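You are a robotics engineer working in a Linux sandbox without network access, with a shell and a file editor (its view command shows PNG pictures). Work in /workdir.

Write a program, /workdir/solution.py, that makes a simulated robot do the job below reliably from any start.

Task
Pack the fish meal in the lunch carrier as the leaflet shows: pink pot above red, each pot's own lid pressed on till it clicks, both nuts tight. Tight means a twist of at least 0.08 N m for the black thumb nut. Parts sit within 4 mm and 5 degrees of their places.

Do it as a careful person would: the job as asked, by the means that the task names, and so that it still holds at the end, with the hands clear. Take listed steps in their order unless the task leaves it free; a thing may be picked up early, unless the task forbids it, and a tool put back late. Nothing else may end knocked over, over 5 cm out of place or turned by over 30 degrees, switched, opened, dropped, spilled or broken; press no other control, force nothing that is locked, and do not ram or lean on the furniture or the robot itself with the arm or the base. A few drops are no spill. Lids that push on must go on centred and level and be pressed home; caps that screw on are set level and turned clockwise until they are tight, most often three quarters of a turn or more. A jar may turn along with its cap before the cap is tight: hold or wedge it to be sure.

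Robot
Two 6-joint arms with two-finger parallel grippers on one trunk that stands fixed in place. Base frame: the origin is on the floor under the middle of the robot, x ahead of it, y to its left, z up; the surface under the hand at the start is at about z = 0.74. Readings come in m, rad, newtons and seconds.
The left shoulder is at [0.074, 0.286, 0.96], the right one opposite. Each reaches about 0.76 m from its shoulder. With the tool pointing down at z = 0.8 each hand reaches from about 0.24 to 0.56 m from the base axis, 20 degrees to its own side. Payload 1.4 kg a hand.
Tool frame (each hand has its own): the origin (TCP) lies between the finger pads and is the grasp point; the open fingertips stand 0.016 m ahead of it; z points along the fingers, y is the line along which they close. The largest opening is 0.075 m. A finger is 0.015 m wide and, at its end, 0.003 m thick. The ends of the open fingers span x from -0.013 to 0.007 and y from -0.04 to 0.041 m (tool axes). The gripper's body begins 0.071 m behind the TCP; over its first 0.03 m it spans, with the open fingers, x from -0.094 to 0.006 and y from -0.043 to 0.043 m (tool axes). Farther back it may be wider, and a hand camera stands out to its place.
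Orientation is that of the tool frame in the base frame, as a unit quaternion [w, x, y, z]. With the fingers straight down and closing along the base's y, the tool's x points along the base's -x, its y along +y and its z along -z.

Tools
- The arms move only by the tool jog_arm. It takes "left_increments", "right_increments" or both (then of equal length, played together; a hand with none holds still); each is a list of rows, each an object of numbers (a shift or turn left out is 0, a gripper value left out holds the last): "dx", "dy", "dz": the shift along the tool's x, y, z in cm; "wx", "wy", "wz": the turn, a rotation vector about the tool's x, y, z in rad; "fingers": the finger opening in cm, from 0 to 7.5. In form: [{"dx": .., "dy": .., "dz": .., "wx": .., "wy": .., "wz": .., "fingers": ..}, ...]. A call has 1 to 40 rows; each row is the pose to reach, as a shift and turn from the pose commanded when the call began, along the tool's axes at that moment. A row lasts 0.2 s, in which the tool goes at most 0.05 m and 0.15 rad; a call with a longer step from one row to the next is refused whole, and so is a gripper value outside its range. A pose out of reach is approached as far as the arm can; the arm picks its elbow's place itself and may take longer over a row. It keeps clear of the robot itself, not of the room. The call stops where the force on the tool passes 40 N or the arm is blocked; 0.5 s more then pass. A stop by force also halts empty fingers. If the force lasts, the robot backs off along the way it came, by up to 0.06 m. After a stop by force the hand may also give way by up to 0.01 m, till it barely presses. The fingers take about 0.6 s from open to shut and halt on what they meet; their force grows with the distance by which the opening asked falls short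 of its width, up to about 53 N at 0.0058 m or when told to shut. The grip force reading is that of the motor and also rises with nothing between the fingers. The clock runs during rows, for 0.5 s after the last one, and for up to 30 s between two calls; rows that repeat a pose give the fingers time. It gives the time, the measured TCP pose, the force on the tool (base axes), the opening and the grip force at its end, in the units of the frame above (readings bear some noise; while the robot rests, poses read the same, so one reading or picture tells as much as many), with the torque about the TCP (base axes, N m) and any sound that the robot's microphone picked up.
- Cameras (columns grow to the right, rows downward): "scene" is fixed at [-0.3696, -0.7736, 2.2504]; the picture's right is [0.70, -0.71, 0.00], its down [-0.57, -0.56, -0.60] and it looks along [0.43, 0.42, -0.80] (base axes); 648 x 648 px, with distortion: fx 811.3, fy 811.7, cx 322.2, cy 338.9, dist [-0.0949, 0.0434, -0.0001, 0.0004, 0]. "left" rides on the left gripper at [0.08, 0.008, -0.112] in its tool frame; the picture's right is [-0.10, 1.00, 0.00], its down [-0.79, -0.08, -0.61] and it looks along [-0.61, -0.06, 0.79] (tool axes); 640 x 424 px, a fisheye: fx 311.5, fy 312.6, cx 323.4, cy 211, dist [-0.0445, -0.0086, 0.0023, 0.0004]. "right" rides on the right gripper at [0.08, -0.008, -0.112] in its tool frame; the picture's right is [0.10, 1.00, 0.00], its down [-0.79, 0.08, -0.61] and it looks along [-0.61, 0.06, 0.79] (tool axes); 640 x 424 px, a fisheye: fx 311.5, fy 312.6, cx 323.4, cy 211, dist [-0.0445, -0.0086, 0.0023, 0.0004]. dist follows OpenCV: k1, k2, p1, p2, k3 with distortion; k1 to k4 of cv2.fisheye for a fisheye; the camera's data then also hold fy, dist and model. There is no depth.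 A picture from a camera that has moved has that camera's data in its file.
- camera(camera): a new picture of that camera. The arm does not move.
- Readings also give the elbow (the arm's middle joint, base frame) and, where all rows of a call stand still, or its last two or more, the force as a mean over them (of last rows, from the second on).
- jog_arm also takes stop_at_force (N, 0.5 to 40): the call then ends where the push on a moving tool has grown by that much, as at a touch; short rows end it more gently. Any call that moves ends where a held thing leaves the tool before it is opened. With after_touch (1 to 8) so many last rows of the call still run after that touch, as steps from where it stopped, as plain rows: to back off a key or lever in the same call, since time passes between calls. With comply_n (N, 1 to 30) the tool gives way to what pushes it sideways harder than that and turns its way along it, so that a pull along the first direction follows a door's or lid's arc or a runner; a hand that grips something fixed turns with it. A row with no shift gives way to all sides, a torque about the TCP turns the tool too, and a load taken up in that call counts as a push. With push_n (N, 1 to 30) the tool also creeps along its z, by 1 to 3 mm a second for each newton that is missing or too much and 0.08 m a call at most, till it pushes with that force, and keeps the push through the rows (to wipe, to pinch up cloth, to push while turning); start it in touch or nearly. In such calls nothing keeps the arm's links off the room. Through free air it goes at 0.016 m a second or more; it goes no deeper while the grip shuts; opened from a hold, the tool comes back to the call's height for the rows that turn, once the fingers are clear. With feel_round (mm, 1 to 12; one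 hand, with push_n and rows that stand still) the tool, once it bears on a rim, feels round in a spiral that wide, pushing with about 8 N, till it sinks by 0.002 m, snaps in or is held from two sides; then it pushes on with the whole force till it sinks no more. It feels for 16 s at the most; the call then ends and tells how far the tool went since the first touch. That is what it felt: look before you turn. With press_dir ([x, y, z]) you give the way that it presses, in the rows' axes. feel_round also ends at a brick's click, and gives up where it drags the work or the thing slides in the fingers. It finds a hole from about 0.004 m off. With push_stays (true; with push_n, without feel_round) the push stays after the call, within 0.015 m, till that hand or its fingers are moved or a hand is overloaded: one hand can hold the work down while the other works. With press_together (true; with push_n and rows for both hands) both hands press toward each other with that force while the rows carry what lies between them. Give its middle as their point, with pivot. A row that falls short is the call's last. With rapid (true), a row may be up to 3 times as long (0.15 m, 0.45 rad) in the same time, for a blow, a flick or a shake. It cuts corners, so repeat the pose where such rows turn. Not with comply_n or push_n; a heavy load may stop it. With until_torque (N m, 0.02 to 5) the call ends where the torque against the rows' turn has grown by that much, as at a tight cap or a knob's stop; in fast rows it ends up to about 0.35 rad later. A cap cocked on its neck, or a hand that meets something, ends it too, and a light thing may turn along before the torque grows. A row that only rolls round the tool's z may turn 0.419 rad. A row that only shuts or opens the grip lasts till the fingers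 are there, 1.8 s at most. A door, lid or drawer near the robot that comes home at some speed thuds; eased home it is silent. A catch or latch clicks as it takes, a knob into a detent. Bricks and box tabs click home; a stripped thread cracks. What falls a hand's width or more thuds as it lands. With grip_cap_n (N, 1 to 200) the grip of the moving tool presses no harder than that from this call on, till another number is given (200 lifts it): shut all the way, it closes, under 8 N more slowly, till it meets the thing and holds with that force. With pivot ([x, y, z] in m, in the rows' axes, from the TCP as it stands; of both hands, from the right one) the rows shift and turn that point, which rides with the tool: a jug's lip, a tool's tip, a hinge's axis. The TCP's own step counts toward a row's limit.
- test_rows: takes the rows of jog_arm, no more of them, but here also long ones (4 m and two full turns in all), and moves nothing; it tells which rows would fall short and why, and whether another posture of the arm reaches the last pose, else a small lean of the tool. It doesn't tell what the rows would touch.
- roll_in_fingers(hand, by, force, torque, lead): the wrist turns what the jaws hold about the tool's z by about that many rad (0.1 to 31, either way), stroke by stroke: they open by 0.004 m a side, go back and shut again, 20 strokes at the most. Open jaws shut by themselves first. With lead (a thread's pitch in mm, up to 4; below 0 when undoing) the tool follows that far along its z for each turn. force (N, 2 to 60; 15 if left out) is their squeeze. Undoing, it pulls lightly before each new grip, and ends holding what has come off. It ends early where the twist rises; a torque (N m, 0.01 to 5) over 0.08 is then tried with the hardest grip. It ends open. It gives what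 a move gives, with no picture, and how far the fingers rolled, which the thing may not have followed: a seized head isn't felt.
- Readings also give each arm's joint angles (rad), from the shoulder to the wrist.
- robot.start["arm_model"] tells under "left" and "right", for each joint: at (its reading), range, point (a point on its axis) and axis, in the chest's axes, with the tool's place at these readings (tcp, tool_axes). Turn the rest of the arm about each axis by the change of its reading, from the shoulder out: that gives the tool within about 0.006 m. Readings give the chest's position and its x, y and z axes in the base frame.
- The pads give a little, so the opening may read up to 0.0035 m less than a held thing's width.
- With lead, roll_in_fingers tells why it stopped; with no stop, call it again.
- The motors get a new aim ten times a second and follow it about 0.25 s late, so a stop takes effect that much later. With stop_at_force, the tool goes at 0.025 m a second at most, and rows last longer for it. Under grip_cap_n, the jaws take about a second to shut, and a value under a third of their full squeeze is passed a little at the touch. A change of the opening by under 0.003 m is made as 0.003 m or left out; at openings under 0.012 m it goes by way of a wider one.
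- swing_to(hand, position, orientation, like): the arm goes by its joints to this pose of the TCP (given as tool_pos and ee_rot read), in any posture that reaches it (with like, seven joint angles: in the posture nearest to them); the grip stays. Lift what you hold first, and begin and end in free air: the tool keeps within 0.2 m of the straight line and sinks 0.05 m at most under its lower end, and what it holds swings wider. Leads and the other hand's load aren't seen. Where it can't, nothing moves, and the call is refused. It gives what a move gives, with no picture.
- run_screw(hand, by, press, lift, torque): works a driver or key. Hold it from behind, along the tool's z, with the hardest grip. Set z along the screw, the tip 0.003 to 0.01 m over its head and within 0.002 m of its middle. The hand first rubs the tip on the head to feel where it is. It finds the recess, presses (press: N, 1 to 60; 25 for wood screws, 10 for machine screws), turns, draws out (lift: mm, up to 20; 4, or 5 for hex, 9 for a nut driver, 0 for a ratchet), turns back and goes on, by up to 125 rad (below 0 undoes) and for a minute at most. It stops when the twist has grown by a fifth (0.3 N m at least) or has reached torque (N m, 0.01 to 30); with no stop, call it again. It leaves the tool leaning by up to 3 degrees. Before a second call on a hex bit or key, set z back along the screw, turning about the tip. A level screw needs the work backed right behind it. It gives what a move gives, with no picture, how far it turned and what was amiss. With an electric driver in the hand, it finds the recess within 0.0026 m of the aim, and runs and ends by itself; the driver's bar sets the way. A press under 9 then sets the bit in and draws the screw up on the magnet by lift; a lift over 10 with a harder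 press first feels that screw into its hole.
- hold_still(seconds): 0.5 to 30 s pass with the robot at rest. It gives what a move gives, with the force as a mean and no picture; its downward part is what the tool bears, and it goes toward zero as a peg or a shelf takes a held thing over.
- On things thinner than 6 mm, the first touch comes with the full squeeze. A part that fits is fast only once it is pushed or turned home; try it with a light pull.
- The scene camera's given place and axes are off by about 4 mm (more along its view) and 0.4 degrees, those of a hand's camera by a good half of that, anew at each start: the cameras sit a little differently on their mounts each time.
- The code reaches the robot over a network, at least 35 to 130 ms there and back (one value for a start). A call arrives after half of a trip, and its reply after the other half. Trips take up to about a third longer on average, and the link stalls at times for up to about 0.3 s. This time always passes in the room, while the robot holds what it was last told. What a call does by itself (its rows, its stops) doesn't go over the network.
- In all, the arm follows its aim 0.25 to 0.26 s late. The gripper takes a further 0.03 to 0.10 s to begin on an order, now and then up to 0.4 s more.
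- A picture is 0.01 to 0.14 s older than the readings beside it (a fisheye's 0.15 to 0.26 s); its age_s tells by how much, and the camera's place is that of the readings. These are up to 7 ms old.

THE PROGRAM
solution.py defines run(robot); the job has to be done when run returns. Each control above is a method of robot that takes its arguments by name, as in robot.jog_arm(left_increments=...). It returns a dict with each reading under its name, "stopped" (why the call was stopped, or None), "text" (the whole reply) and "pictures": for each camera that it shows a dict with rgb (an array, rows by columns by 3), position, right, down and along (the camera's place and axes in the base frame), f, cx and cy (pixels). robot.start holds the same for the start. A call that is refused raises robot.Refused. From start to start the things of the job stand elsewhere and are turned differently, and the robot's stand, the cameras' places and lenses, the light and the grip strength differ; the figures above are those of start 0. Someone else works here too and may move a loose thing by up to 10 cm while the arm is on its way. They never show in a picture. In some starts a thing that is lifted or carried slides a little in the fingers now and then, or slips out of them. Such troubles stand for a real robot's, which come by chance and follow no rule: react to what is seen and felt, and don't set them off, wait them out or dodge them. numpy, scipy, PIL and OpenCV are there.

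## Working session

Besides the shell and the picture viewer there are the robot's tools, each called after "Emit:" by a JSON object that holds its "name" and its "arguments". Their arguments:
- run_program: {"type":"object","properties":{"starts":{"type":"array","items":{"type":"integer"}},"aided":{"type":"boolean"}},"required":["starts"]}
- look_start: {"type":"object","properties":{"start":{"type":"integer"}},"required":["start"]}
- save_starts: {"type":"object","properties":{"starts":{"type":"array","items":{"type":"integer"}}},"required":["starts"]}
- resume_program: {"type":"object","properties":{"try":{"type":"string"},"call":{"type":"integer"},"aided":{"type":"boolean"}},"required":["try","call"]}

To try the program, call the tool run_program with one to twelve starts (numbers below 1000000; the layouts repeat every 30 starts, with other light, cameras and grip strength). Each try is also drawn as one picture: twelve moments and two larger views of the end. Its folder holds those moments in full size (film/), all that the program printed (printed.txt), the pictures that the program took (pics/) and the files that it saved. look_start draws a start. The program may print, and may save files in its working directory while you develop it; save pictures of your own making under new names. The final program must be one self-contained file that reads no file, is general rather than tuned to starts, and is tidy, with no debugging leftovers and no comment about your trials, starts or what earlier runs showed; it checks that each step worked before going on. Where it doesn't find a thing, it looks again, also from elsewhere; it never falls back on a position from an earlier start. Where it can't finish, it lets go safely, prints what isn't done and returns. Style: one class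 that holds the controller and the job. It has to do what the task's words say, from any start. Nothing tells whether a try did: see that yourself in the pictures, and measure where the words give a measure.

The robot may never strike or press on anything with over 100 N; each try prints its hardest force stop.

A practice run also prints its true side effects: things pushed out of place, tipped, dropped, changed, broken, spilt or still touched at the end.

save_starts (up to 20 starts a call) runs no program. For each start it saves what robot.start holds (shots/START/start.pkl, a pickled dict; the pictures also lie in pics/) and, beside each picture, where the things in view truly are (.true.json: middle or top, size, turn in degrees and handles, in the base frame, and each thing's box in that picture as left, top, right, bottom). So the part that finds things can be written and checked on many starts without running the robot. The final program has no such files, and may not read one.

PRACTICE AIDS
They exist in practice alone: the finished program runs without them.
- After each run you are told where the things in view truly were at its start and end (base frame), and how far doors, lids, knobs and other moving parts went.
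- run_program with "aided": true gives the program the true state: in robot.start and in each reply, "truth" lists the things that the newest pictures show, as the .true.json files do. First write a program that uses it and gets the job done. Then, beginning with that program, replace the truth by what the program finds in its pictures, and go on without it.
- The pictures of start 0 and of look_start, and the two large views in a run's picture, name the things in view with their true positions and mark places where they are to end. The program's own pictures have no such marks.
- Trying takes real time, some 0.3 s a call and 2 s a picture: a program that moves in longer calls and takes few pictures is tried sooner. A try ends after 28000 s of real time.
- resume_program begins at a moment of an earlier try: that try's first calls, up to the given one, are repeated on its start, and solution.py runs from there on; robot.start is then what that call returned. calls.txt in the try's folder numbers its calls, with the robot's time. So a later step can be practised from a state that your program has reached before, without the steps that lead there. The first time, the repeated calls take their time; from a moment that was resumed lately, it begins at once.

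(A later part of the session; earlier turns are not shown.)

```bash
cd /workdir; cat exp.py; cat exp2.py
```

```text
from base import *
KP=np.array([80,80,80,15,10,10.])
class X(Base):
    def __init__(s,robot,cal):
        super().__init__(robot,cal); s.bias={h:np.zeros(6) for h in SG}; s.load={h:(0,np.zeros(3)) for h in SG}; s.aim={h:s.pose(h) for h in SG}; s.last=robot.start
    def state(s,f):
        s.cmd,s.bias,s.load,s.aim=pickle.load(open(f'/workdir/runs/{f}/state.pkl','rb'))
    def save(s): super().save(); pickle.dump((s.cmd,s.bias,s.load,s.aim),open('state.pkl','wb'))
    def tr(s,name,near=None,r=None):
        T=[t for t in (r or s.last)['truth'] if name in t['name']]
        if near is not None: T.sort(key=lambda t:np.linalg.norm(np.array(t['centre'][:2])-near[:2]))
        return T[0] if T else None
    def call(s,name,**k):
        s.last=super().call(name,**k); return s.last
    def pt(s,name,near=None):
        t=s.tr(name,near); print('   ',name,t and (t['centre'],t['yaw'],t['tilt'],t['foot_top_z'])); return t
    def qc(s,h,p,R):
        q=s.toq(h,p,R); pp,RR,P,A=fk(h,q,True); w,c=s.load[h]
        return q+s.bias[h]+np.einsum('ij,ij->i',np.cross(pp+RR@c-P,[0,0,w]),A)/KP
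    def swing(s,h,p,R):
        s.bias[h]=np.zeros(6); s.aim[h]=(np.array(p,float),R); s.cmd[h]=fk(h,s.qc(h,p,R)); return s.call('swing_to',hand=h,position=s.cmd[h][0].tolist(),orientation=R2q(s.cmd[h][1]))
    def move(s,h,p,R=None,step=0.03,hold=0,turn=0.11,**k):
        p0,R0=s.aim[h]; R=R0 if R is None else R; p=np.array(p,float)
        w=Rot.from_matrix(R@R0.T).as_rotvec(); n=int(max(np.linalg.norm(p-p0)/step,np.linalg.norm(w)/turn))+1
        P=[fk(h,s.qc(h,p0+(p-p0)*t,rv(w*t)@R0)) for t in np.arange(1,n+1)/n]; P+=[P[-1]]*hold; s.aim[h]=(p,R)
        for i in range(0,len(P),40):
            r=s.rows(h,P[i:i+40],**k)
            if r['stopped']: s.aim[h]=s.pose(h); break
        return r
    def err(s,h):
        p,R=s.pose(h); return s.aim[h][0]-p,Rot.from_matrix(s.aim[h][1]@R.T).as_rotvec()
    def fine(s,h,p,R=None,tol=0.0007,n=6,**k):
        for i in range(n):
            s.move(h,p,R,**k); e,w=s.err(h)
            if np.linalg.norm(e)<tol and np.linalg.norm(w)<tol*12: break
            if i<n-1: s.bias[h]=s.bias[h]+0.65*(s.toq(h,*s.aim[h])-s.q(h))
        print('    fine',i,(e*1e3).round(1),np.degrees(w).round(1),(s.bias[h]*1e3).round())
    def se(s,h,tag=''):
        e,w=s.err(h); print('  ',tag,'z %.4f'%s.pose(h)[0][2],'err',(e*1e3).round(1),np.degrees(w).round(1),'F',s.r[h+'_ft_force'],'T',s.r[h+'_ft_torque'],'w',s.r[h+'_gripper_width'],s.r[h+'_grasp_force'])
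def u(a): return np.array([np.cos(a),np.sin(a),0])
Z=np.array([0,0,1.]); d=np.radians
def tier(b,name,at,level,weight,yaw=-49,obs=True):
    h='left'; hd=d(yaw+30); R=tool_R(hd,d(20)); g=np.array([*at,0.79])+0.0603*u(hd-np.pi/2)
    b.swing(h,g+0.09*Z,R); b.grip(h,0.018); b.pic(h); b.pt(name,g)
    b.fine(h,g,tol=0.001,step=0.02); b.grip(h,0); b.pt(name,g)
    b.load[h]=(weight,np.array([0,0.06,0.02])); b.move(h,g+0.06*Z,step=0.015); b.se(h); b.pic(h); b.pt(name,g)
    b.move(h,[0.40,0.25,0.99]); f=b.tr('frame') or {'centre':[.36,0],'yaw':126}; F=np.array([*f['centre'][:2],0]); hd=d(f['yaw']-180+30); R=tool_R(hd,d(20)); g=F+0.0603*u(hd-np.pi/2)
    b.move(h,g+0.99*Z,R); g[2]=0.944; b.fine(h,g); b.pic(h)
    for k in range(3):
        t=b.pt(name,F); p,R=b.pose(h); c=np.array(t['centre']); dy=d((f['yaw']-t['yaw']+90)%180-90)
        if k and np.abs((F-c)[:2]).max()<0.0005 and abs(dy)<0.01: break
        g=np.r_[F[:2],0.919]+Rz(dy)@(p-c); b.fine(h,g,Rz(dy)@b.aim[h][1])
    b.pic(h)
    if obs:
      for p,R in (([0.30,-0.25,0.96],tool_R(d(70),d(25))),([0.42,-0.24,0.95],tool_R(d(90),d(15))),([0.27,-0.22,0.88],tool_R(d(55),d(40)))):
        try: b.swing('right',p,R); b.call('hold_still',seconds=0.5); b.pic('right')
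        except Exception as e: print(e)
      b.swing('right',[0.30,-0.25,0.96],tool_R(d(70),d(25)))
    for dz in (0.003,0.006,0.009,0.014):
        b.move(h,g-dz*Z); b.se(h); b.pt(name,F)
    b.pic(h); b.pic('right')
    if b.err(h)[0][2]<-0.005: raise RuntimeError('blocked')
    zf=0.744+0.046+0.047*level
    for z in np.linspace(g[2]-0.014,zf+0.008,4)[1:]:
        b.move(h,[g[0],g[1],z],step=0.01,stop_at_force=8); b.se(h); b.pt(name,F); b.pt('frame')
    b.move(h,[g[0],g[1],zf-0.004],step=0.005); b.se(h); b.pt(name,F)
    b.load[h]=(0,np.zeros(3)); b.move(h,b.pose(h)[0]); b.se(h); b.grip(h,0.014); b.pt(name,F); b.move(h,[g[0],g[1],0.97]); b.pic(h); b.pt(name,F); b.pt('frame')
from exp import *
class Y(X):
    def tr(s,name,near=None,r=None):
        if name!='cup tier': return super().tr(name,near,r)
        T=[t for t in s.last['truth'] if name in t['name']]; T.sort(key=lambda t:np.linalg.norm(np.array(t['centre'])-s.pose('left')[0]-s.pose('left')[1]@[0,0.06,0.02])); return T[0] if T else None
    def T(s,name,near=None):
        t=s.tr(name,near)
        if t: s.__dict__.setdefault('mem',{})[name]=t
        return t or s.mem[name]
    def frame(s):
        f=s.T('frame'); return np.array([*f['centre'][:2],0]),d((f['yaw']+90)%180-90)
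    def call(s,name,**k):
        r=super().call(name,**k)
        for t in r.get('truth',[]): s.__dict__.setdefault('mem',{})[t['name']]=t
        if 'frame' in ' '.join(s.__dict__.get('mem',{})): s.mem['frame']=s.mem['carrier frame']
        return r
def tier2(b,name,at,level,weight=1.8):
    h='left'
    for k in range(3):
        hd=d(-19); R=tool_R(hd,d(20)); g=np.array([*at,0.79])+0.0603*u(hd-np.pi/2)
        b.swing(h,g+0.05*Z,R); b.grip(h,0.018); b.pic(h); t=b.pt(name,g); at=t['centre'][:2]; hd=d((t['yaw']+90)%180-90+30); R=tool_R(hd,d(20)); g=np.array([*at,0.79])+0.0603*u(hd-np.pi/2)
        b.move(h,g+0.03*Z,R); b.fine(h,g,tol=0.001,step=0.02); b.pic(h); t=b.pt(name,g)
        if np.linalg.norm(np.array(t['centre'][:2])-at)<0.004: break
        at=t['centre'][:2]; b.move(h,g+0.05*Z)
    b.grip(h,0); b.pt(name,g)
    b.load[h]=(weight,np.array([0,0.06,0.02])); b.move(h,g+0.07*Z,step=0.015); b.se(h); b.pic(h); b.pt(name,g)
    b.move(h,[0.38,0.2,0.99]); b.pic(h); F,a=b.frame(); hd=a+d(30); R=tool_R(hd,d(20)); g=F+0.0603*u(hd-np.pi/2)
    b.move(h,g+0.99*Z,R); g[2]=0.944; b.fine(h,g); b.pic(h); tier3(b,name,level)
def tier3(b,name,level):
    h='left'; F,a=b.frame()
    for k in range(3):
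        t=b.pt(name,F); p,R=b.pose(h); c=np.array(t['centre']); dy=d((np.degrees(a)-t['yaw']+90)%180-90)
        if k and np.abs((F-c)[:2]).max()<0.0005 and abs(dy)<0.01: break
        g=np.r_[F[:2],0.919]+Rz(dy)@(p-c); b.fine(h,g,Rz(dy)@b.aim[h][1])
    b.pic(h)
    b.move(h,g-0.02*Z,step=0.005); b.se(h); b.pt(name,F)
    if b.err(h)[0][2]<-0.007: raise RuntimeError('blocked')
    zf=0.794+0.046*level
    b.move(h,[g[0],g[1],zf+0.008],step=0.01); b.se(h); b.pt(name,F); b.pt('frame')
    b.load[h]=(0,np.zeros(3)); b.move(h,[g[0],g[1],zf],step=0.004); b.se(h); b.pt(name,F); b.pic(h)
    b.grip(h,0.014); b.pt(name,F); b.move(h,[g[0],g[1],0.97]); b.pic(h); b.pt(name,F); b.pt('frame')
    b.swing(h,[0.3,0.25,0.97],tool_R(d(-30),d(10)))
def pick(b,h,name,at,dz,opening,cap,pitch=22,hd=None,weight=0.3):
    at=np.array([*at,0.]); hd=np.arctan2(at[1]-0.3*SG[h],at[0]-0.06) if hd is None else d(hd); R=tool_R(hd,d(pitch)); tip=R@[-0.003,0,0.016]
    b.swing(h,at+0.86*Z,R); b.grip(h,opening); b.pic(h)
    for k in range(3):
        t=b.pt(name,at); at=np.array([*t['centre'][:2],t['foot_top_z'][1]-dz]); g=at-tip
        b.move(h,g+(dz+0.012)*Z); b.fine(h,g,tol=0.001,step=0.015); b.pic(h); t=b.pt(name,at)
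        if np.linalg.norm(np.array(t['centre'][:2])-at[:2])<0.004: break
        b.move(h,g+0.06*Z)
    b.rows(h,[b.cmd[h]]*2,fingers=0,grip_cap_n=cap); b.se(h); b.pt(name,at)
    b.load[h]=(weight,np.zeros(3)); b.move(h,g+0.06*Z,step=0.02); b.se(h); b.pic(h); return b.pt(name,at)
def over(b,h,name,c,R,zs):
    t=b.pt(name,c); p,R0=b.pose(h); off=(np.array(t['centre'])-p)@R0; print('    in hand',off*1e3)
    b.move(h,[*p[:2],zs] if np.hypot(p[0]-0.06,p[1]-0.3*SG[h])<0.48 else [0.42,-0.25,zs]); g=c-R@off; b.move(h,[g[0],g[1],zs],R); b.pic(h); return g
def servo(b,h,name,c):
    for k in range(3):
        t=b.pt(name,c); e=c-np.array(t['centre'])
        if k and np.abs(e[:2]).max()<0.0008: break
        g=b.pose(h)[0]+e; b.fine(h,g)
    return g
def pot(b,col,at,level,side):
    h='right'; name=col+' dip pot'; pick(b,h,name,at,0.010,0.062,12)
    F,a=b.frame(); hd=a+np.pi/2; R=tool_R(hd,d(22)); z=0.748+0.046*level; c=F+side*0.0285*u(hd)+(z+0.075)*Z
    over(b,h,name,c,R,z+0.13); F,a=b.frame(); c=F+side*0.0285*u(hd)+(z+0.075)*Z; servo(b,h,name,c); b.pic(h)
    c[2]=z+0.032; g=servo(b,h,name,c); b.pic(h)
    for dz in (0.006,0.012,0.018): b.move(h,g-dz*Z,step=0.005); b.se(h); b.pt(name)
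    b.load[h]=(0,np.zeros(3)); b.grip(h,0.054); b.pt(name); b.move(h,g+0.06*Z,step=0.02); b.pic(h); b.pt(name); b.pt('frame'); b.move(h,[g[0],g[1],z+0.13]); b.move(h,[0.3,-0.15,z+0.13])
def lid(b,col,at,level):
    h='right'; name=col+' dip lid'; pick(b,h,name,at,0.0075,0.068,12,weight=0.1)
    F,a=b.frame(); hd=a+np.pi/2; R=tool_R(hd,d(22)); z=0.748+0.046*level; t=b.T(col+' dip pot'); top=t['foot_top_z'][1]; c=np.array([*t['centre'][:2],top+0.03])
    over(b,h,name,c,R,z+0.13); t=b.T(col+' dip pot'); c=np.array([*t['centre'][:2],top+0.03]); servo(b,h,name,c); b.pic(h)
    c[2]=top+0.009; g=servo(b,h,name,c); b.pic(h)
    for dz in (0.005,0.01,0.015): b.move(h,g-dz*Z,step=0.005); b.se(h); b.pt(name)
    g=g-0.008*Z
    for f in (4,8,12,16):
        b.load[h]=(-f,np.array([-0.003,0,0.016])); b.move(h,g,hold=1); b.se(h,f); b.pt(name)
    b.load[h]=(0,np.zeros(3)); b.move(h,g+0.002*Z,hold=1); b.grip(h,0.059); b.pt(name); b.move(h,g+0.05*Z,step=0.02); b.pic(h); b.pt(name); b.pt('frame')
    t=b.T(name); b.grip(h,0,grip_cap_n=200); g=np.array([*t['centre'][:2],t['foot_top_z'][1]])-R@[-0.003,0,0.019]; b.fine(h,g+0.004*Z); b.move(h,g)
    for f in (4,8,12,16,20,24,28):
        b.load[h]=(-f,np.array([-0.003,0,0.016])); r=b.move(h,g,hold=1); b.se(h,f); b.pt(name)
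        if 'click' in r['text']: break
    for f in (f*2/3,f/3,0): b.load[h]=(-f,np.array([-0.003,0,0.016])); b.move(h,g)
    b.move(h,g+0.05*Z); b.pic(h); b.pt(name); b.pt('frame'); b.move(h,[g[0],g[1],z+0.13]); b.move(h,[0.3,-0.15,z+0.13])

def _move(s,h,p,R=None,step=0.03,hold=0,turn=0.11,**k):
    p0,R0=s.aim[h]; R=R0 if R is None else R; p=np.array(p,float)
    w=Rot.from_matrix(R@R0.T).as_rotvec(); off=ik(h,*s.cmd[h])-s.qc(h,p0,R0); pe,Re=fk(h,s.qc(h,p,R))
    n=int(max(np.linalg.norm(p-p0)/step,np.linalg.norm(w)/turn,np.linalg.norm(pe-s.cmd[h][0])/0.035,Rot.from_matrix(Re@s.cmd[h][1].T).magnitude()/0.12))+1
    P=[fk(h,s.qc(h,p0+(p-p0)*t,rv(w*t)@R0)+off*(1-t)) for t in np.arange(1,n+1)/n]; P+=[P[-1]]*hold; s.aim[h]=(p,R)
    for i in range(0,len(P),40):
        r=s.rows(h,P[i:i+40],**k)
        if r['stopped']: s.aim[h]=s.pose(h); break
    return r
Y.move=_move
TIP=np.array([-0.003,0,0.016])
def lid(b,col,at,level):
    h='right'; name=col+' dip lid'; pick(b,h,name,at,0.0075,0.068,12,weight=0.1)
    F,a=b.frame(); hd=a+np.pi/2; R=tool_R(hd,d(22)); z=0.748+0.046*level; t=b.T(col+' dip pot'); top=t['foot_top_z'][1]; c=np.array([*t['centre'][:2],top+0.03])
    over(b,h,name,c,R,z+0.13); t=b.T(col+' dip pot'); c=np.array([*t['centre'][:2],top+0.03]); inw=(F-c)*[1,1,0]; inw*=0.004/np.linalg.norm(inw); g=servo(b,h,name,c+inw); b.pic(h)
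    b.move(h,g-0.018*Z,step=0.008); b.pt(name); g=g-inw-0.021*Z; b.move(h,g,step=0.003); b.pt(name); b.pic(h); b.pt(col+' dip pot')
    for dz in (0.005,0.01): b.move(h,g-dz*Z,step=0.005); b.se(h); b.pt(name)
    g=g-0.01*Z
    for f in (3,6,9,12,16,20):
        b.load[h]=(-f,TIP); r=b.move(h,g,hold=1); b.se(h,f); b.pt(name)
        if 'snap' in r['text']: break
    b.load[h]=(0,np.zeros(3)); b.move(h,g,hold=1); b.grip(h,0.059); b.pt(name); b.move(h,g+0.05*Z,step=0.02); b.pic(h); b.pt(name); b.pt('frame')
    b.move(h,[g[0],g[1],z+0.13]); b.move(h,[0.3,-0.15,z+0.13])
def cover(b,at):
    h='left'; name='cover'; pick(b,h,name,at,0.011,0.04,25,pitch=15,hd=-50,weight=1)
    F,a=b.frame(); R=tool_R(a,d(15)); t=b.pt(name); p,R0=b.pose(h); off=(np.array(t['centre'])-p)@R0; print(off)
    b.move(h,[0.33,0.2,0.97]); b.pic(h); c=F+0.95*Z; b.move(h,c-R@off,R); b.pic(h); F,a=b.frame(); g=servo(b,h,name,F+0.915*Z); b.pic(h); b.pic('right')
    for dz in (0.008,0.016,0.024,0.03): b.move(h,g-dz*Z,step=0.005); b.se(h); b.pt(name)
    b.load[h]=(0,np.zeros(3)); b.move(h,g-0.02*Z); b.grip(h,0.04); b.move(h,g+0.04*Z); b.pic(h); b.pt(name); b.pt('frame'); b.swing(h,[0.27,0.13,0.98],tool_R(d(-48),d(10))); b.grip(h,0)
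def handle(b,at):
    h='right'; name='handle'; HR=lambda hd: Rz(hd)@Rx(d(-18))@Ry(d(5))@DOWN
    R=HR(d(90)); g=np.array([*at,0.744+0.036]); b.swing(h,g+0.08*Z,R); b.grip(h,0.04); b.pic(h); t=b.pt(name); R=HR(d(t['yaw']%180)); g=np.array([*t['centre'][:2],t['foot_top_z'][0]+0.036])-R@[-0.003,0,0.006]
    b.move(h,g+0.03*Z,R); b.fine(h,g); b.pic(h); b.pt(name); b.grip(h,0,grip_cap_n=200); b.se(h); b.pt(name); b.load[h]=(1,np.zeros(3)); b.move(h,g+0.07*Z); b.pic(h); b.pt(name); b.se(h); handle2(b)
def handle2(b):
    h='right'; name='handle'; HR=lambda hd: Rz(hd)@Rx(d(-18))@Ry(d(5))@DOWN
    F,a=b.frame(); b.move(h,[0.3,-0.2,1.0]); b.move(h,F+0.99*Z,HR(a+np.pi)); b.pic(h); b.pic('left'); F,a=b.frame()
    for k in range(4):
        t=b.pt(name,F); p,R=b.pose(h); c=np.array(t['centre']); dy=d((np.degrees(a)-t['yaw']+90)%180-90)
        if k and np.abs((F-c)[:2]).max()<0.0005 and abs(dy)<0.01: break
        g=np.r_[F[:2],0.954]+Rz(dy)@(p-c); b.fine(h,g,Rz(dy)@b.aim[h][1])
    b.pic(h); b.pic('left')
    for dz in (0.005,0.01,0.016,0.022,0.03,0.04): b.move(h,g-dz*Z,step=0.005); b.se(h); b.pt(name)
    b.pic(h); b.pic('left'); b.load[h]=(0,np.zeros(3)); b.move(h,b.pose(h)[0]); b.grip(h,0.035); b.move(h,g+0.03*Z); b.pic(h); b.pic('left'); b.pt(name); b.pt('frame'); b.move(h,[0.3,-0.2,1.0])
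def press(b,col,drag=0):
    h='right'; name=col+' dip lid'; F,a=b.frame(); hd=a+np.pi/2; R=tool_R(hd,d(22)); t=b.pt(name)
    g=np.array([*t['centre'][:2],0.880])-R@[-0.003,0,0.019]; b.move(h,g+0.03*Z,R); b.fine(h,g+0.01*Z); b.pic(h); b.move(h,g); b.se(h); b.pt(name)
    if drag:
        b.load[h]=(-3,TIP); b.move(h,g); b.se(h); b.pt(name); g=g-drag*u(hd); b.move(h,g,step=0.002); b.se(h); b.pt(name)
    for f in (8,16,20,24,28,32):
        b.load[h]=(-f,TIP); r=b.move(h,g,hold=1); b.se(h,f); b.pt(name)
        if 'snap' in r['text']: break
    b.load[h]=(0,np.zeros(3)); b.move(h,g); b.move(h,g+0.04*Z); b.pic(h); b.pt(name); b.pt('frame')

def nut(b,at,side,hd=None,pitch=12):
    h='right'; name='nut'; pick(b,h,name,at,0.009,0.042,20,pitch=pitch,hd=hd,weight=0.1)
    F,a=b.frame(); P=F+side*0.072*u(a); hd=np.arctan2(P[1]+0.3,P[0]-0.06); R=tool_R(hd+0.7,d(pitch))
    t=b.pt(name,b.pose(h)[0]); p,R0=b.pose(h); off=(np.array(t['centre'])-p)@R0; print('in hand',off*1e3)
    b.move(h,[0.33,-0.25,0.97]); b.move(h,P+0.955*Z-R@off,R); b.pic(h); b.pic('left'); g=servo(b,h,name,P+0.940*Z); b.pic(h); b.pic('left')
    for dz in (0.004,0.008,0.012,0.018): b.move(h,g-dz*Z,step=0.005); b.se(h); t=b.pt(name,P)
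    b.pic(h); b.pic('left'); return off
def strokes(b,side,n,pitch=12,first=True):
    h='right'; name='nut'; F,a=b.frame(); P=F+side*0.072*u(a); hd=np.arctan2(P[1]+0.3,P[0]-0.06)
    for k in range(n):
        t=b.pt(name,P); c=np.array(t['centre']); p,R=b.pose(h); off=(c-p)@R; R0=b.aim[h][1]
        for j in range(2):
            Ps=[]
            for x in np.linspace(j*0.7,(j+1)*0.7,8)[1:]:
                R=Rz(-x)@R0; Ps.append(fk(h,b.qc(h,c-0.005*Z-R@off,R)))
            b.aim[h]=(c-0.005*Z-R@off,R); b.rows(h,Ps); b.se(h); b.pt(name,P)
        b.pt('frame'); b.grip(h,0.034); t=b.pt(name,P); c=np.array(t['centre']); Ps=[]
        off=np.array([-0.003,0,0.015])
        for x in np.linspace(1.4,0,12)[1:]:
            R=Rz(-x)@R0; Ps.append(fk(h,b.qc(h,c-R@off,R)))
        b.aim[h]=(c-R@off,R); b.rows(h,Ps); b.pic(h); b.grip(h,0,grip_cap_n=20)
def strokes2(b,side,n,pitch=12,cap=10,A=1.05):
    h='right'; name='nut'; F,a=b.frame(); P=F+side*0.072*u(a); hd=np.arctan2(P[1]+0.3,P[0]-0.06); off=np.array([-0.002,0,0.009]); b.load[h]=(0,np.zeros(3)); b.bias[h]=np.zeros(6)
    def arc(c,x0,x1,**k):
        m=int(abs(x1-x0)/0.14)+1; Ps=[]
        for x in np.linspace(x0,x1,m+1)[1:]:
            R=tool_R(hd+x,d(pitch)); Ps.append(fk(h,b.qc(h,c-R@off,R)))
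        b.aim[h]=(c-R@off,R); return b.rows(h,Ps,**k)
    b.grip(h,0.036); t=b.pt(name,P); c=np.array(t['centre']); R=tool_R(hd+A,d(pitch)); b.move(h,c-R@off+0.01*Z,R); b.move(h,c-R@off)
    for k in range(n):
        b.grip(h,0,grip_cap_n=cap); r=arc(c,A,-A); e=(ik(h,*b.cmd[h])-b.q(h))*1e3; t=b.tr(name,P); f=b.tr('frame')
        print(k,'z %.4f'%b.pose(h)[0][2],e.round(),b.r[h+'_ft_torque'],b.r[h+'_gripper_width'],b.r[h+'_grasp_force'],t['centre'],t['yaw'],t['foot_top_z'],f['centre'],f['yaw'],b.r['t'])
        b.grip(h,0.036); c=np.array(b.tr(name,P)['centre']); arc(c,-A,A)
        if k%6==5: b.pic(h)
```

Emit:
{"name": "run_program", "arguments": {"starts": [1,2,5,6,7,9,11,14,15,18,0,12]}}

```text
start 1: the program ran to its end; ended at 53 s after 38 calls; force stops 0; side effects: none; picture: runs/018_start1/film.png
truly, at the start (base frame, m): carrier frame middle [0.542, 0.012, 0.833], turned -177.0 degrees; rice tier middle [0.557, 0.437, 0.769], turned -43.0 degrees; cup tier middle [0.562, 0.295, 0.769], turned -43.0 degrees; cup tier middle [0.397, 0.432, 0.769], turned -43.0 degrees; red dip pot middle [0.607, -0.303, 0.76], turned -90.0 degrees; yellow dip pot middle [0.607, -0.17, 0.76], turned -90.0 degrees; pink dip pot middle [0.562, -0.37, 0.76], turned -90.0 degrees; green dip pot middle [0.562, -0.237, 0.76], turned -90.0 degrees; round carrier cover middle [0.402, 0.29, 0.754], turned -88.0 degrees; carrier handle middle [0.377, -0.23, 0.765], turned -90.0 degrees; red dip lid middle [0.467, -0.237, 0.749], turned -90.0 degrees; yellow dip lid middle [0.467, -0.37, 0.749], turned -90.0 degrees; pink dip lid middle [0.512, -0.17, 0.749], turned -90.0 degrees; green dip lid middle [0.512, -0.303, 0.749], turned -90.0 degrees; black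 thumb nut middle [0.307, -0.286, 0.747], turned 16.0 degrees; black thumb nut middle [0.333, -0.396, 0.752], turned -68.0 degrees
truly, at the end (base frame, m): carrier frame middle [0.542, 0.012, 0.833], turned -177.0 degrees; rice tier middle [0.557, 0.437, 0.769], turned -43.0 degrees; cup tier middle [0.562, 0.295, 0.769], turned -43.0 degrees; cup tier middle [0.397, 0.432, 0.769], turned -43.0 degrees; red dip pot middle [0.607, -0.303, 0.76], turned -90.0 degrees; yellow dip pot middle [0.607, -0.17, 0.76], turned -90.0 degrees; pink dip pot middle [0.562, -0.37, 0.76], turned -90.0 degrees; green dip pot middle [0.562, -0.237, 0.76], turned -90.0 degrees; round carrier cover middle [0.402, 0.29, 0.754], turned -88.0 degrees; carrier handle middle [0.377, -0.23, 0.765], turned -90.0 degrees; red dip lid middle [0.467, -0.237, 0.749], turned -90.0 degrees; yellow dip lid middle [0.467, -0.37, 0.749], turned -90.0 degrees; pink dip lid middle [0.512, -0.17, 0.749], turned -90.0 degrees; green dip lid middle [0.512, -0.303, 0.749], turned -90.0 degrees; black thumb nut middle [0.307, -0.286, 0.747], turned 16.0 degrees; black thumb nut middle [0.333, -0.396, 0.752], turned -68.0 degrees
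real 114.06957864761353

start 2: the program ran to its end; ended at 51 s after 38 calls; force stops 0; side effects: none; picture: runs/018_start2/film.png
truly, at the start (base frame, m): carrier frame middle [0.548, -0.025, 0.833], turned 88.0 degrees; rice tier middle [0.558, 0.376, 0.769], turned -46.0 degrees; cup tier middle [0.555, 0.234, 0.769], turned -46.0 degrees; cup tier middle [0.398, 0.379, 0.769], turned -46.0 degrees; red dip pot middle [0.607, -0.303, 0.76], turned -90.0 degrees; yellow dip pot middle [0.76, -0.256, 0.756], turned -172.0 degrees; pink dip pot middle [0.562, -0.369, 0.76], turned -90.0 degrees; green dip pot middle [0.609, -0.238, 0.76], turned -5.0 degrees; round carrier cover middle [0.395, 0.237, 0.754], turned -91.0 degrees; carrier handle middle [0.377, -0.23, 0.765], turned -90.0 degrees; red dip lid middle [0.467, -0.236, 0.749], turned -90.0 degrees; yellow dip lid middle [0.48, -0.383, 0.749], turned -134.0 degrees; pink dip lid middle [0.512, -0.17, 0.749], turned -90.0 degrees; green dip lid middle [0.512, -0.303, 0.749], turned -90.0 degrees; black thumb nut middle [0.633, -0.399, 0.751], turned 118.0 degrees; black thumb nut middle [0.539, -0.224, 0.751], turned 174.0 degrees
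truly, at the end (base frame, m): carrier frame middle [0.548, -0.025, 0.833], turned 88.0 degrees; rice tier middle [0.558, 0.376, 0.769], turned -46.0 degrees; cup tier middle [0.555, 0.234, 0.769], turned -46.0 degrees; cup tier middle [0.398, 0.379, 0.769], turned -46.0 degrees; red dip pot middle [0.607, -0.303, 0.76], turned -90.0 degrees; yellow dip pot middle [0.76, -0.256, 0.756], turned -172.0 degrees; pink dip pot middle [0.562, -0.369, 0.76], turned -90.0 degrees; green dip pot middle [0.609, -0.238, 0.76], turned -5.0 degrees; round carrier cover middle [0.395, 0.237, 0.754], turned -91.0 degrees; carrier handle middle [0.377, -0.23, 0.765], turned -90.0 degrees; red dip lid middle [0.467, -0.236, 0.749], turned -90.0 degrees; yellow dip lid middle [0.48, -0.383, 0.749], turned -134.0 degrees; pink dip lid middle [0.512, -0.17, 0.749], turned -90.0 degrees; green dip lid middle [0.512, -0.303, 0.749], turned -90.0 degrees; black thumb nut middle [0.633, -0.399, 0.751], turned 118.0 degrees; black thumb nut middle [0.539, -0.224, 0.751], turned 174.0 degrees
real 90.15640711784363

start 5: the program ran to its end; ended at 50 s after 38 calls; force stops 0; side effects: none; picture: runs/018_start5/film.png
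truly, at the start (base frame, m): carrier frame middle [0.418, -0.028, 0.833], turned 169.0 degrees; rice tier middle [0.472, 0.401, 0.769], turned -45.0 degrees; cup tier middle [0.472, 0.259, 0.769], turned -45.0 degrees; cup tier middle [0.312, 0.401, 0.769], turned -45.0 degrees; red dip pot middle [0.518, -0.32, 0.76], turned -92.0 degrees; yellow dip pot middle [0.493, -0.194, 0.76], turned -88.0 degrees; pink dip pot middle [0.456, -0.395, 0.76], turned -88.0 degrees; green dip pot middle [0.451, -0.262, 0.76], turned -88.0 degrees; round carrier cover middle [0.312, 0.259, 0.754], turned -90.0 degrees; carrier handle middle [0.266, -0.262, 0.765], turned -88.0 degrees; red dip lid middle [0.356, -0.265, 0.749], turned -88.0 degrees; yellow dip lid middle [0.361, -0.398, 0.749], turned -88.0 degrees; pink dip lid middle [0.398, -0.197, 0.749], turned -88.0 degrees; green dip lid middle [0.403, -0.33, 0.749], turned -88.0 degrees; black thumb nut middle [0.225, -0.285, 0.752], turned 103.0 degrees; black thumb nut middle [0.225, -0.356, 0.752], turned -70.0 degrees
truly, at the end (base frame, m): carrier frame middle [0.418, -0.028, 0.833], turned 169.0 degrees; rice tier middle [0.472, 0.401, 0.769], turned -45.0 degrees; cup tier middle [0.472, 0.259, 0.769], turned -45.0 degrees; cup tier middle [0.312, 0.401, 0.769], turned -45.0 degrees; red dip pot middle [0.518, -0.32, 0.76], turned -92.0 degrees; yellow dip pot middle [0.493, -0.194, 0.76], turned -88.0 degrees; pink dip pot middle [0.456, -0.395, 0.76], turned -88.0 degrees; green dip pot middle [0.451, -0.262, 0.76], turned -88.0 degrees; round carrier cover middle [0.312, 0.259, 0.754], turned -90.0 degrees; carrier handle middle [0.266, -0.262, 0.765], turned -88.0 degrees; red dip lid middle [0.356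, -0.265, 0.749], turned -88.0 degrees; yellow dip lid middle [0.361, -0.398, 0.749], turned -88.0 degrees; pink dip lid middle [0.398, -0.197, 0.749], turned -88.0 degrees; green dip lid middle [0.403, -0.33, 0.749], turned -88.0 degrees; black thumb nut middle [0.225, -0.285, 0.752], turned 103.0 degrees; black thumb nut middle [0.225, -0.356, 0.752], turned -70.0 degrees
real 109.74739980697632

start 6: the program ran to its end; ended at 51 s after 38 calls; force stops 0; side effects: none; picture: runs/018_start6/film.png
truly, at the start (base frame, m): carrier frame middle [0.569, -0.033, 0.833], turned 28.0 degrees; rice tier middle [0.613, 0.352, 0.769], turned -43.0 degrees; cup tier middle [0.617, 0.211, 0.769], turned -43.0 degrees; cup tier middle [0.453, 0.348, 0.769], turned -43.0 degrees; red dip pot middle [0.684, -0.375, 0.76], turned 104.0 degrees; yellow dip pot middle [0.657, -0.22, 0.76], turned -90.0 degrees; pink dip pot middle [0.406, -0.432, 0.76], turned -23.0 degrees; green dip pot middle [0.677, -0.29, 0.76], turned 169.0 degrees; round carrier cover middle [0.457, 0.206, 0.754], turned -88.0 degrees; carrier handle middle [0.427, -0.28, 0.765], turned -90.0 degrees; red dip lid middle [0.517, -0.287, 0.749], turned -90.0 degrees; yellow dip lid middle [0.519, -0.434, 0.749], turned 56.0 degrees; pink dip lid middle [0.562, -0.22, 0.749], turned -90.0 degrees; green dip lid middle [0.562, -0.353, 0.749], turned -90.0 degrees; black thumb nut middle [0.387, -0.281, 0.752], turned -130.0 degrees; black thumb nut middle [0.501, -0.345, 0.751], turned -119.0 degrees
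truly, at the end (base frame, m): carrier frame middle [0.569, -0.033, 0.833], turned 28.0 degrees; rice tier middle [0.613, 0.352, 0.769], turned -43.0 degrees; cup tier middle [0.617, 0.211, 0.769], turned -43.0 degrees; cup tier middle [0.453, 0.348, 0.769], turned -43.0 degrees; red dip pot middle [0.684, -0.375, 0.76], turned 104.0 degrees; yellow dip pot middle [0.657, -0.22, 0.76], turned -90.0 degrees; pink dip pot middle [0.406, -0.432, 0.76], turned -23.0 degrees; green dip pot middle [0.677, -0.29, 0.76], turned 169.0 degrees; round carrier cover middle [0.457, 0.206, 0.754], turned -88.0 degrees; carrier handle middle [0.427, -0.28, 0.765], turned -90.0 degrees; red dip lid middle [0.517, -0.287, 0.749], turned -90.0 degrees; yellow dip lid middle [0.519, -0.434, 0.749], turned 56.0 degrees; pink dip lid middle [0.562, -0.22, 0.749], turned -90.0 degrees; green dip lid middle [0.562, -0.353, 0.749], turned -90.0 degrees; black thumb nut middle [0.387, -0.281, 0.752], turned -130.0 degrees; black thumb nut middle [0.501, -0.345, 0.751], turned -119.0 degrees
real 106.43626952171326

start 7: the program ran to its end; ended at 50 s after 38 calls; force stops 0; side effects: none; picture: runs/018_start7/film.png
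truly, at the start (base frame, m): carrier frame middle [0.516, -0.067, 0.833], turned -90.0 degrees; rice tier middle [0.556, 0.371, 0.769], turned -48.0 degrees; cup tier middle [0.549, 0.229, 0.769], turned -48.0 degrees; cup tier middle [0.396, 0.378, 0.769], turned -48.0 degrees; red dip pot middle [0.612, -0.321, 0.76], turned 168.0 degrees; yellow dip pot middle [0.733, -0.313, 0.756], turned -139.0 degrees; pink dip pot middle [0.542, -0.431, 0.76], turned -93.0 degrees; green dip pot middle [0.548, -0.299, 0.76], turned -93.0 degrees; round carrier cover middle [0.389, 0.237, 0.754], turned -93.0 degrees; carrier handle middle [0.364, -0.283, 0.765], turned -93.0 degrees; red dip lid middle [0.453, -0.294, 0.749], turned -93.0 degrees; yellow dip lid middle [0.447, -0.427, 0.749], turned -93.0 degrees; pink dip lid middle [0.501, -0.23, 0.749], turned -93.0 degrees; green dip lid middle [0.495, -0.363, 0.749], turned -93.0 degrees; black thumb nut middle [0.385, -0.451, 0.751], turned -55.0 degrees; black thumb nut middle [0.603, -0.402, 0.751], turned 32.0 degrees
truly, at the end (base frame, m): carrier frame middle [0.516, -0.067, 0.833], turned -90.0 degrees; rice tier middle [0.556, 0.371, 0.769], turned -48.0 degrees; cup tier middle [0.549, 0.229, 0.769], turned -48.0 degrees; cup tier middle [0.396, 0.378, 0.769], turned -48.0 degrees; red dip pot middle [0.612, -0.321, 0.76], turned 168.0 degrees; yellow dip pot middle [0.733, -0.313, 0.756], turned -139.0 degrees; pink dip pot middle [0.542, -0.431, 0.76], turned -93.0 degrees; green dip pot middle [0.548, -0.299, 0.76], turned -93.0 degrees; round carrier cover middle [0.389, 0.237, 0.754], turned -93.0 degrees; carrier handle middle [0.364, -0.283, 0.765], turned -93.0 degrees; red dip lid middle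 [0.453, -0.294, 0.749], turned -93.0 degrees; yellow dip lid middle [0.447, -0.427, 0.749], turned -93.0 degrees; pink dip lid middle [0.501, -0.23, 0.749], turned -93.0 degrees; green dip lid middle [0.495, -0.363, 0.749], turned -93.0 degrees; black thumb nut middle [0.385, -0.451, 0.751], turned -55.0 degrees; black thumb nut middle [0.603, -0.402, 0.751], turned 32.0 degrees
real 109.56025314331055

start 9: the program ran to its end; ended at 52 s after 38 calls; force stops 0; side effects: none; picture: runs/018_start9/film.png
truly, at the start (base frame, m): carrier frame middle [0.482, 0.088, 0.833], turned 94.0 degrees; rice tier middle [0.463, 0.453, 0.769], turned -44.0 degrees; cup tier middle [0.467, 0.311, 0.769], turned -44.0 degrees; cup tier middle [0.304, 0.449, 0.769], turned -44.0 degrees; red dip pot middle [0.53, -0.249, 0.76], turned -162.0 degrees; yellow dip pot middle [0.507, -0.07, 0.76], turned -90.0 degrees; pink dip pot middle [0.462, -0.27, 0.76], turned -90.0 degrees; green dip pot middle [0.462, -0.137, 0.76], turned -90.0 degrees; round carrier cover middle [0.307, 0.307, 0.754], turned -89.0 degrees; carrier handle middle [0.277, -0.13, 0.765], turned -90.0 degrees; red dip lid middle [0.367, -0.137, 0.749], turned -90.0 degrees; yellow dip lid middle [0.299, -0.272, 0.749], turned 88.0 degrees; pink dip lid middle [0.412, -0.07, 0.749], turned -90.0 degrees; green dip lid middle [0.412, -0.203, 0.749], turned -90.0 degrees; black thumb nut middle [0.209, -0.152, 0.747], turned 110.0 degrees; black thumb nut middle [0.543, -0.144, 0.751], turned 105.0 degrees
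truly, at the end (base frame, m): carrier frame middle [0.482, 0.088, 0.833], turned 94.0 degrees; rice tier middle [0.463, 0.453, 0.769], turned -44.0 degrees; cup tier middle [0.467, 0.311, 0.769], turned -44.0 degrees; cup tier middle [0.304, 0.449, 0.769], turned -44.0 degrees; red dip pot middle [0.53, -0.249, 0.76], turned -162.0 degrees; yellow dip pot middle [0.507, -0.07, 0.76], turned -90.0 degrees; pink dip pot middle [0.462, -0.27, 0.76], turned -90.0 degrees; green dip pot middle [0.462, -0.137, 0.76], turned -90.0 degrees; round carrier cover middle [0.307, 0.307, 0.754], turned -89.0 degrees; carrier handle middle [0.277, -0.13, 0.765], turned -90.0 degrees; red dip lid middle [0.367, -0.137, 0.749], turned -90.0 degrees; yellow dip lid middle [0.299, -0.272, 0.749], turned 88.0 degrees; pink dip lid middle [0.412, -0.07, 0.749], turned -90.0 degrees; green dip lid middle [0.412, -0.203, 0.749], turned -90.0 degrees; black thumb nut middle [0.209, -0.152, 0.747], turned 110.0 degrees; black thumb nut middle [0.543, -0.144, 0.751], turned 105.0 degrees
real 102.27840662002563

start 11: the program ran to its end; ended at 50 s after 38 calls; force stops 0; side effects: none; picture: runs/018_start11/film.png
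truly, at the start (base frame, m): carrier frame middle [0.518, -0.113, 0.833], turned -81.0 degrees; rice tier middle [0.508, 0.237, 0.769], turned -48.0 degrees; cup tier middle [0.501, 0.095, 0.769], turned -48.0 degrees; cup tier middle [0.348, 0.245, 0.769], turned -48.0 degrees; red dip pot middle [0.541, -0.415, 0.76], turned -89.0 degrees; yellow dip pot middle [0.663, -0.423, 0.756], turned 103.0 degrees; pink dip pot middle [0.497, -0.482, 0.76], turned -89.0 degrees; green dip pot middle [0.494, -0.349, 0.76], turned -89.0 degrees; round carrier cover middle [0.341, 0.103, 0.754], turned -93.0 degrees; carrier handle middle [0.309, -0.347, 0.765], turned -89.0 degrees; red dip lid middle [0.399, -0.352, 0.749], turned -89.0 degrees; yellow dip lid middle [0.37, -0.47, 0.749], turned 102.0 degrees; pink dip lid middle [0.442, -0.284, 0.749], turned -89.0 degrees; green dip lid middle [0.446, -0.417, 0.749], turned -89.0 degrees; black thumb nut middle [0.274, -0.482, 0.751], turned -165.0 degrees; black thumb nut middle [0.552, -0.465, 0.751], turned 89.0 degrees
truly, at the end (base frame, m): carrier frame middle [0.518, -0.113, 0.833], turned -81.0 degrees; rice tier middle [0.508, 0.237, 0.769], turned -48.0 degrees; cup tier middle [0.501, 0.095, 0.769], turned -48.0 degrees; cup tier middle [0.348, 0.245, 0.769], turned -48.0 degrees; red dip pot middle [0.541, -0.415, 0.76], turned -89.0 degrees; yellow dip pot middle [0.663, -0.423, 0.756], turned 103.0 degrees; pink dip pot middle [0.497, -0.482, 0.76], turned -89.0 degrees; green dip pot middle [0.494, -0.349, 0.76], turned -89.0 degrees; round carrier cover middle [0.341, 0.103, 0.754], turned -93.0 degrees; carrier handle middle [0.309, -0.347, 0.765], turned -89.0 degrees; red dip lid middle [0.399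, -0.352, 0.749], turned -89.0 degrees; yellow dip lid middle [0.37, -0.47, 0.749], turned 102.0 degrees; pink dip lid middle [0.442, -0.284, 0.749], turned -89.0 degrees; green dip lid middle [0.446, -0.417, 0.749], turned -89.0 degrees; black thumb nut middle [0.274, -0.482, 0.751], turned -165.0 degrees; black thumb nut middle [0.552, -0.465, 0.751], turned 89.0 degrees
real 98.93981099128723

start 14: the program ran to its end; ended at 51 s after 38 calls; force stops 0; side effects: none; picture: runs/018_start14/film.png
truly, at the start (base frame, m): carrier frame middle [0.411, -0.109, 0.833], turned -177.0 degrees; rice tier middle [0.472, 0.322, 0.769], turned -49.0 degrees; cup tier middle [0.462, 0.18, 0.769], turned -49.0 degrees; cup tier middle [0.313, 0.333, 0.769], turned -49.0 degrees; red dip pot middle [0.528, -0.466, 0.76], turned 14.0 degrees; yellow dip pot middle [0.615, -0.334, 0.756], turned 44.0 degrees; pink dip pot middle [0.462, -0.469, 0.76], turned -90.0 degrees; green dip pot middle [0.503, -0.35, 0.76], turned 8.0 degrees; round carrier cover middle [0.302, 0.192, 0.754], turned -94.0 degrees; carrier handle middle [0.277, -0.33, 0.765], turned -90.0 degrees; red dip lid middle [0.367, -0.336, 0.749], turned -90.0 degrees; yellow dip lid middle [0.367, -0.469, 0.749], turned -90.0 degrees; pink dip lid middle [0.412, -0.27, 0.749], turned -90.0 degrees; green dip lid middle [0.412, -0.403, 0.749], turned -90.0 degrees; black thumb nut middle [0.309, -0.47, 0.751], turned -90.0 degrees; black thumb nut middle [0.262, -0.501, 0.752], turned -9.0 degrees
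truly, at the end (base frame, m): carrier frame middle [0.411, -0.109, 0.833], turned -177.0 degrees; rice tier middle [0.472, 0.322, 0.769], turned -49.0 degrees; cup tier middle [0.462, 0.18, 0.769], turned -49.0 degrees; cup tier middle [0.313, 0.333, 0.769], turned -49.0 degrees; red dip pot middle [0.528, -0.466, 0.76], turned 14.0 degrees; yellow dip pot middle [0.615, -0.334, 0.756], turned 44.0 degrees; pink dip pot middle [0.462, -0.469, 0.76], turned -90.0 degrees; green dip pot middle [0.503, -0.35, 0.76], turned 8.0 degrees; round carrier cover middle [0.302, 0.192, 0.754], turned -94.0 degrees; carrier handle middle [0.277, -0.33, 0.765], turned -90.0 degrees; red dip lid middle [0.367, -0.336, 0.749], turned -90.0 degrees; yellow dip lid middle [0.367, -0.469, 0.749], turned -90.0 degrees; pink dip lid middle [0.412, -0.27, 0.749], turned -90.0 degrees; green dip lid middle [0.412, -0.403, 0.749], turned -90.0 degrees; black thumb nut middle [0.309, -0.47, 0.751], turned -90.0 degrees; black thumb nut middle [0.262, -0.501, 0.752], turned -9.0 degrees
real 109.32034206390381

start 15: the program ran to its end; ended at 50 s after 38 calls; force stops 0; side effects: none; picture: runs/018_start15/film.png
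truly, at the start (base frame, m): carrier frame middle [0.501, 0.069, 0.833], turned -119.0 degrees; rice tier middle [0.509, 0.497, 0.769], turned -40.0 degrees; cup tier middle [0.521, 0.356, 0.769], turned -40.0 degrees; cup tier middle [0.349, 0.484, 0.769], turned -40.0 degrees; red dip pot middle [0.546, -0.26, 0.76], turned -91.0 degrees; yellow dip pot middle [0.74, -0.233, 0.756], turned -176.0 degrees; pink dip pot middle [0.501, -0.326, 0.76], turned -91.0 degrees; green dip pot middle [0.502, -0.193, 0.76], turned -90.0 degrees; round carrier cover middle [0.361, 0.342, 0.754], turned -85.0 degrees; carrier handle middle [0.281, -0.179, 0.765], turned -94.0 degrees; red dip lid middle [0.407, -0.192, 0.749], turned -91.0 degrees; yellow dip lid middle [0.406, -0.325, 0.749], turned -91.0 degrees; pink dip lid middle [0.453, -0.126, 0.749], turned -90.0 degrees; green dip lid middle [0.451, -0.259, 0.749], turned -91.0 degrees; black thumb nut middle [0.367, -0.253, 0.751], turned 156.0 degrees; black thumb nut middle [0.299, -0.354, 0.752], turned 12.0 degrees
truly, at the end (base frame, m): carrier frame middle [0.501, 0.069, 0.833], turned -119.0 degrees; rice tier middle [0.509, 0.497, 0.769], turned -40.0 degrees; cup tier middle [0.521, 0.356, 0.769], turned -40.0 degrees; cup tier middle [0.349, 0.484, 0.769], turned -40.0 degrees; red dip pot middle [0.546, -0.26, 0.76], turned -91.0 degrees; yellow dip pot middle [0.74, -0.233, 0.756], turned -176.0 degrees; pink dip pot middle [0.501, -0.326, 0.76], turned -91.0 degrees; green dip pot middle [0.502, -0.193, 0.76], turned -90.0 degrees; round carrier cover middle [0.361, 0.342, 0.754], turned -85.0 degrees; carrier handle middle [0.281, -0.179, 0.765], turned -94.0 degrees; red dip lid middle [0.407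, -0.192, 0.749], turned -91.0 degrees; yellow dip lid middle [0.406, -0.325, 0.749], turned -91.0 degrees; pink dip lid middle [0.453, -0.126, 0.749], turned -90.0 degrees; green dip lid middle [0.451, -0.259, 0.749], turned -91.0 degrees; black thumb nut middle [0.367, -0.253, 0.751], turned 156.0 degrees; black thumb nut middle [0.299, -0.354, 0.752], turned 12.0 degrees
real 89.44628524780273

start 18: the program ran to its end; ended at 51 s after 38 calls; force stops 0; side effects: none; picture: runs/018_start18/film.png
truly, at the start (base frame, m): carrier frame middle [0.422, 0.122, 0.833], turned -120.0 degrees; rice tier middle [0.472, 0.498, 0.769], turned -52.0 degrees; cup tier middle [0.456, 0.357, 0.769], turned -52.0 degrees; cup tier middle [0.313, 0.516, 0.769], turned -52.0 degrees; red dip pot middle [0.529, -0.273, 0.76], turned -153.0 degrees; yellow dip pot middle [0.507, -0.057, 0.76], turned 159.0 degrees; pink dip pot middle [0.453, -0.283, 0.76], turned 8.0 degrees; green dip pot middle [0.502, -0.182, 0.76], turned 1.0 degrees; round carrier cover middle [0.297, 0.375, 0.754], turned -97.0 degrees; carrier handle middle [0.277, -0.13, 0.765], turned -90.0 degrees; red dip lid middle [0.333, -0.144, 0.749], turned -170.0 degrees; yellow dip lid middle [0.367, -0.27, 0.749], turned -90.0 degrees; pink dip lid middle [0.412, -0.07, 0.749], turned -90.0 degrees; green dip lid middle [0.412, -0.203, 0.749], turned -90.0 degrees; black thumb nut middle [0.324, -0.212, 0.751], turned -69.0 degrees; black thumb nut middle [0.255, -0.25, 0.751], turned -178.0 degrees
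truly, at the end (base frame, m): carrier frame middle [0.422, 0.122, 0.833], turned -120.0 degrees; rice tier middle [0.472, 0.498, 0.769], turned -52.0 degrees; cup tier middle [0.456, 0.357, 0.769], turned -52.0 degrees; cup tier middle [0.313, 0.516, 0.769], turned -52.0 degrees; red dip pot middle [0.529, -0.273, 0.76], turned -153.0 degrees; yellow dip pot middle [0.507, -0.057, 0.76], turned 159.0 degrees; pink dip pot middle [0.453, -0.283, 0.76], turned 8.0 degrees; green dip pot middle [0.502, -0.182, 0.76], turned 1.0 degrees; round carrier cover middle [0.297, 0.375, 0.754], turned -97.0 degrees; carrier handle middle [0.277, -0.13, 0.765], turned -90.0 degrees; red dip lid middle [0.333, -0.144, 0.749], turned -170.0 degrees; yellow dip lid middle [0.367, -0.27, 0.749], turned -90.0 degrees; pink dip lid middle [0.412, -0.07, 0.749], turned -90.0 degrees; green dip lid middle [0.412, -0.203, 0.749], turned -90.0 degrees; black thumb nut middle [0.324, -0.212, 0.751], turned -69.0 degrees; black thumb nut middle [0.255, -0.25, 0.751], turned -178.0 degrees
real 92.67050886154175

start 0: the program ran to its end; ended at 54 s after 38 calls; force stops 0; side effects: none; picture: runs/018_start0/film.png
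truly, at the start (base frame, m): carrier frame middle [0.461, 0.009, 0.833], turned -172.0 degrees; rice tier middle [0.511, 0.416, 0.769], turned -47.0 degrees; cup tier middle [0.507, 0.274, 0.769], turned -47.0 degrees; cup tier middle [0.351, 0.421, 0.769], turned -47.0 degrees; red dip pot middle [0.55, -0.298, 0.76], turned -89.0 degrees; yellow dip pot middle [0.547, -0.165, 0.76], turned -89.0 degrees; pink dip pot middle [0.494, -0.377, 0.76], turned -122.0 degrees; green dip pot middle [0.504, -0.233, 0.76], turned -89.0 degrees; round carrier cover middle [0.347, 0.279, 0.754], turned -92.0 degrees; carrier handle middle [0.319, -0.231, 0.765], turned -89.0 degrees; red dip lid middle [0.409, -0.235, 0.749], turned -89.0 degrees; yellow dip lid middle [0.412, -0.368, 0.749], turned -89.0 degrees; pink dip lid middle [0.452, -0.167, 0.749], turned -89.0 degrees; green dip lid middle [0.455, -0.3, 0.749], turned -89.0 degrees; black thumb nut middle [0.335, -0.375, 0.751], turned 131.0 degrees; black thumb nut middle [0.368, -0.295, 0.751], turned -72.0 degrees
truly, at the end (base frame, m): carrier frame middle [0.461, 0.009, 0.833], turned -172.0 degrees; rice tier middle [0.511, 0.416, 0.769], turned -47.0 degrees; cup tier middle [0.507, 0.274, 0.769], turned -47.0 degrees; cup tier middle [0.351, 0.421, 0.769], turned -47.0 degrees; red dip pot middle [0.55, -0.298, 0.76], turned -89.0 degrees; yellow dip pot middle [0.547, -0.165, 0.76], turned -89.0 degrees; pink dip pot middle [0.494, -0.377, 0.76], turned -122.0 degrees; green dip pot middle [0.504, -0.233, 0.76], turned -89.0 degrees; round carrier cover middle [0.347, 0.279, 0.754], turned -92.0 degrees; carrier handle middle [0.319, -0.231, 0.765], turned -89.0 degrees; red dip lid middle [0.409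, -0.235, 0.749], turned -89.0 degrees; yellow dip lid middle [0.412, -0.368, 0.749], turned -89.0 degrees; pink dip lid middle [0.452, -0.167, 0.749], turned -89.0 degrees; green dip lid middle [0.455, -0.3, 0.749], turned -89.0 degrees; black thumb nut middle [0.335, -0.375, 0.751], turned 131.0 degrees; black thumb nut middle [0.368, -0.295, 0.751], turned -72.0 degrees
real 99.09439182281494

start 12: the program ran to its end; ended at 49 s after 38 calls; force stops 0; side effects: none; picture: runs/018_start12/film.png
truly, at the start (base frame, m): carrier frame middle [0.463, -0.008, 0.833], turned 177.0 degrees; rice tier middle [0.472, 0.404, 0.769], turned -49.0 degrees; cup tier middle [0.462, 0.263, 0.769], turned -49.0 degrees; cup tier middle [0.313, 0.416, 0.769], turned -49.0 degrees; red dip pot middle [0.507, -0.303, 0.76], turned -90.0 degrees; yellow dip pot middle [0.606, -0.275, 0.756], turned -162.0 degrees; pink dip pot middle [0.462, -0.37, 0.76], turned -90.0 degrees; green dip pot middle [0.462, -0.237, 0.76], turned -90.0 degrees; round carrier cover middle [0.303, 0.274, 0.754], turned -94.0 degrees; carrier handle middle [0.277, -0.23, 0.765], turned -90.0 degrees; red dip lid middle [0.367, -0.237, 0.749], turned -90.0 degrees; yellow dip lid middle [0.367, -0.37, 0.749], turned -90.0 degrees; pink dip lid middle [0.412, -0.17, 0.749], turned -90.0 degrees; green dip lid middle [0.412, -0.303, 0.749], turned -90.0 degrees; black thumb nut middle [0.196, -0.247, 0.747], turned -157.0 degrees; black thumb nut middle [0.257, -0.37, 0.751], turned -90.0 degrees
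truly, at the end (base frame, m): carrier frame middle [0.463, -0.008, 0.833], turned 177.0 degrees; rice tier middle [0.472, 0.404, 0.769], turned -49.0 degrees; cup tier middle [0.462, 0.263, 0.769], turned -49.0 degrees; cup tier middle [0.313, 0.416, 0.769], turned -49.0 degrees; red dip pot middle [0.507, -0.303, 0.76], turned -90.0 degrees; yellow dip pot middle [0.606, -0.275, 0.756], turned -162.0 degrees; pink dip pot middle [0.462, -0.37, 0.76], turned -90.0 degrees; green dip pot middle [0.462, -0.237, 0.76], turned -90.0 degrees; round carrier cover middle [0.303, 0.274, 0.754], turned -94.0 degrees; carrier handle middle [0.277, -0.23, 0.765], turned -90.0 degrees; red dip lid middle [0.367, -0.237, 0.749], turned -90.0 degrees; yellow dip lid middle [0.367, -0.37, 0.749], turned -90.0 degrees; pink dip lid middle [0.412, -0.17, 0.749], turned -90.0 degrees; green dip lid middle [0.412, -0.303, 0.749], turned -90.0 degrees; black thumb nut middle [0.196, -0.247, 0.747], turned -157.0 degrees; black thumb nut middle [0.257, -0.37, 0.751], turned -90.0 degrees
real 109.58099055290222
```

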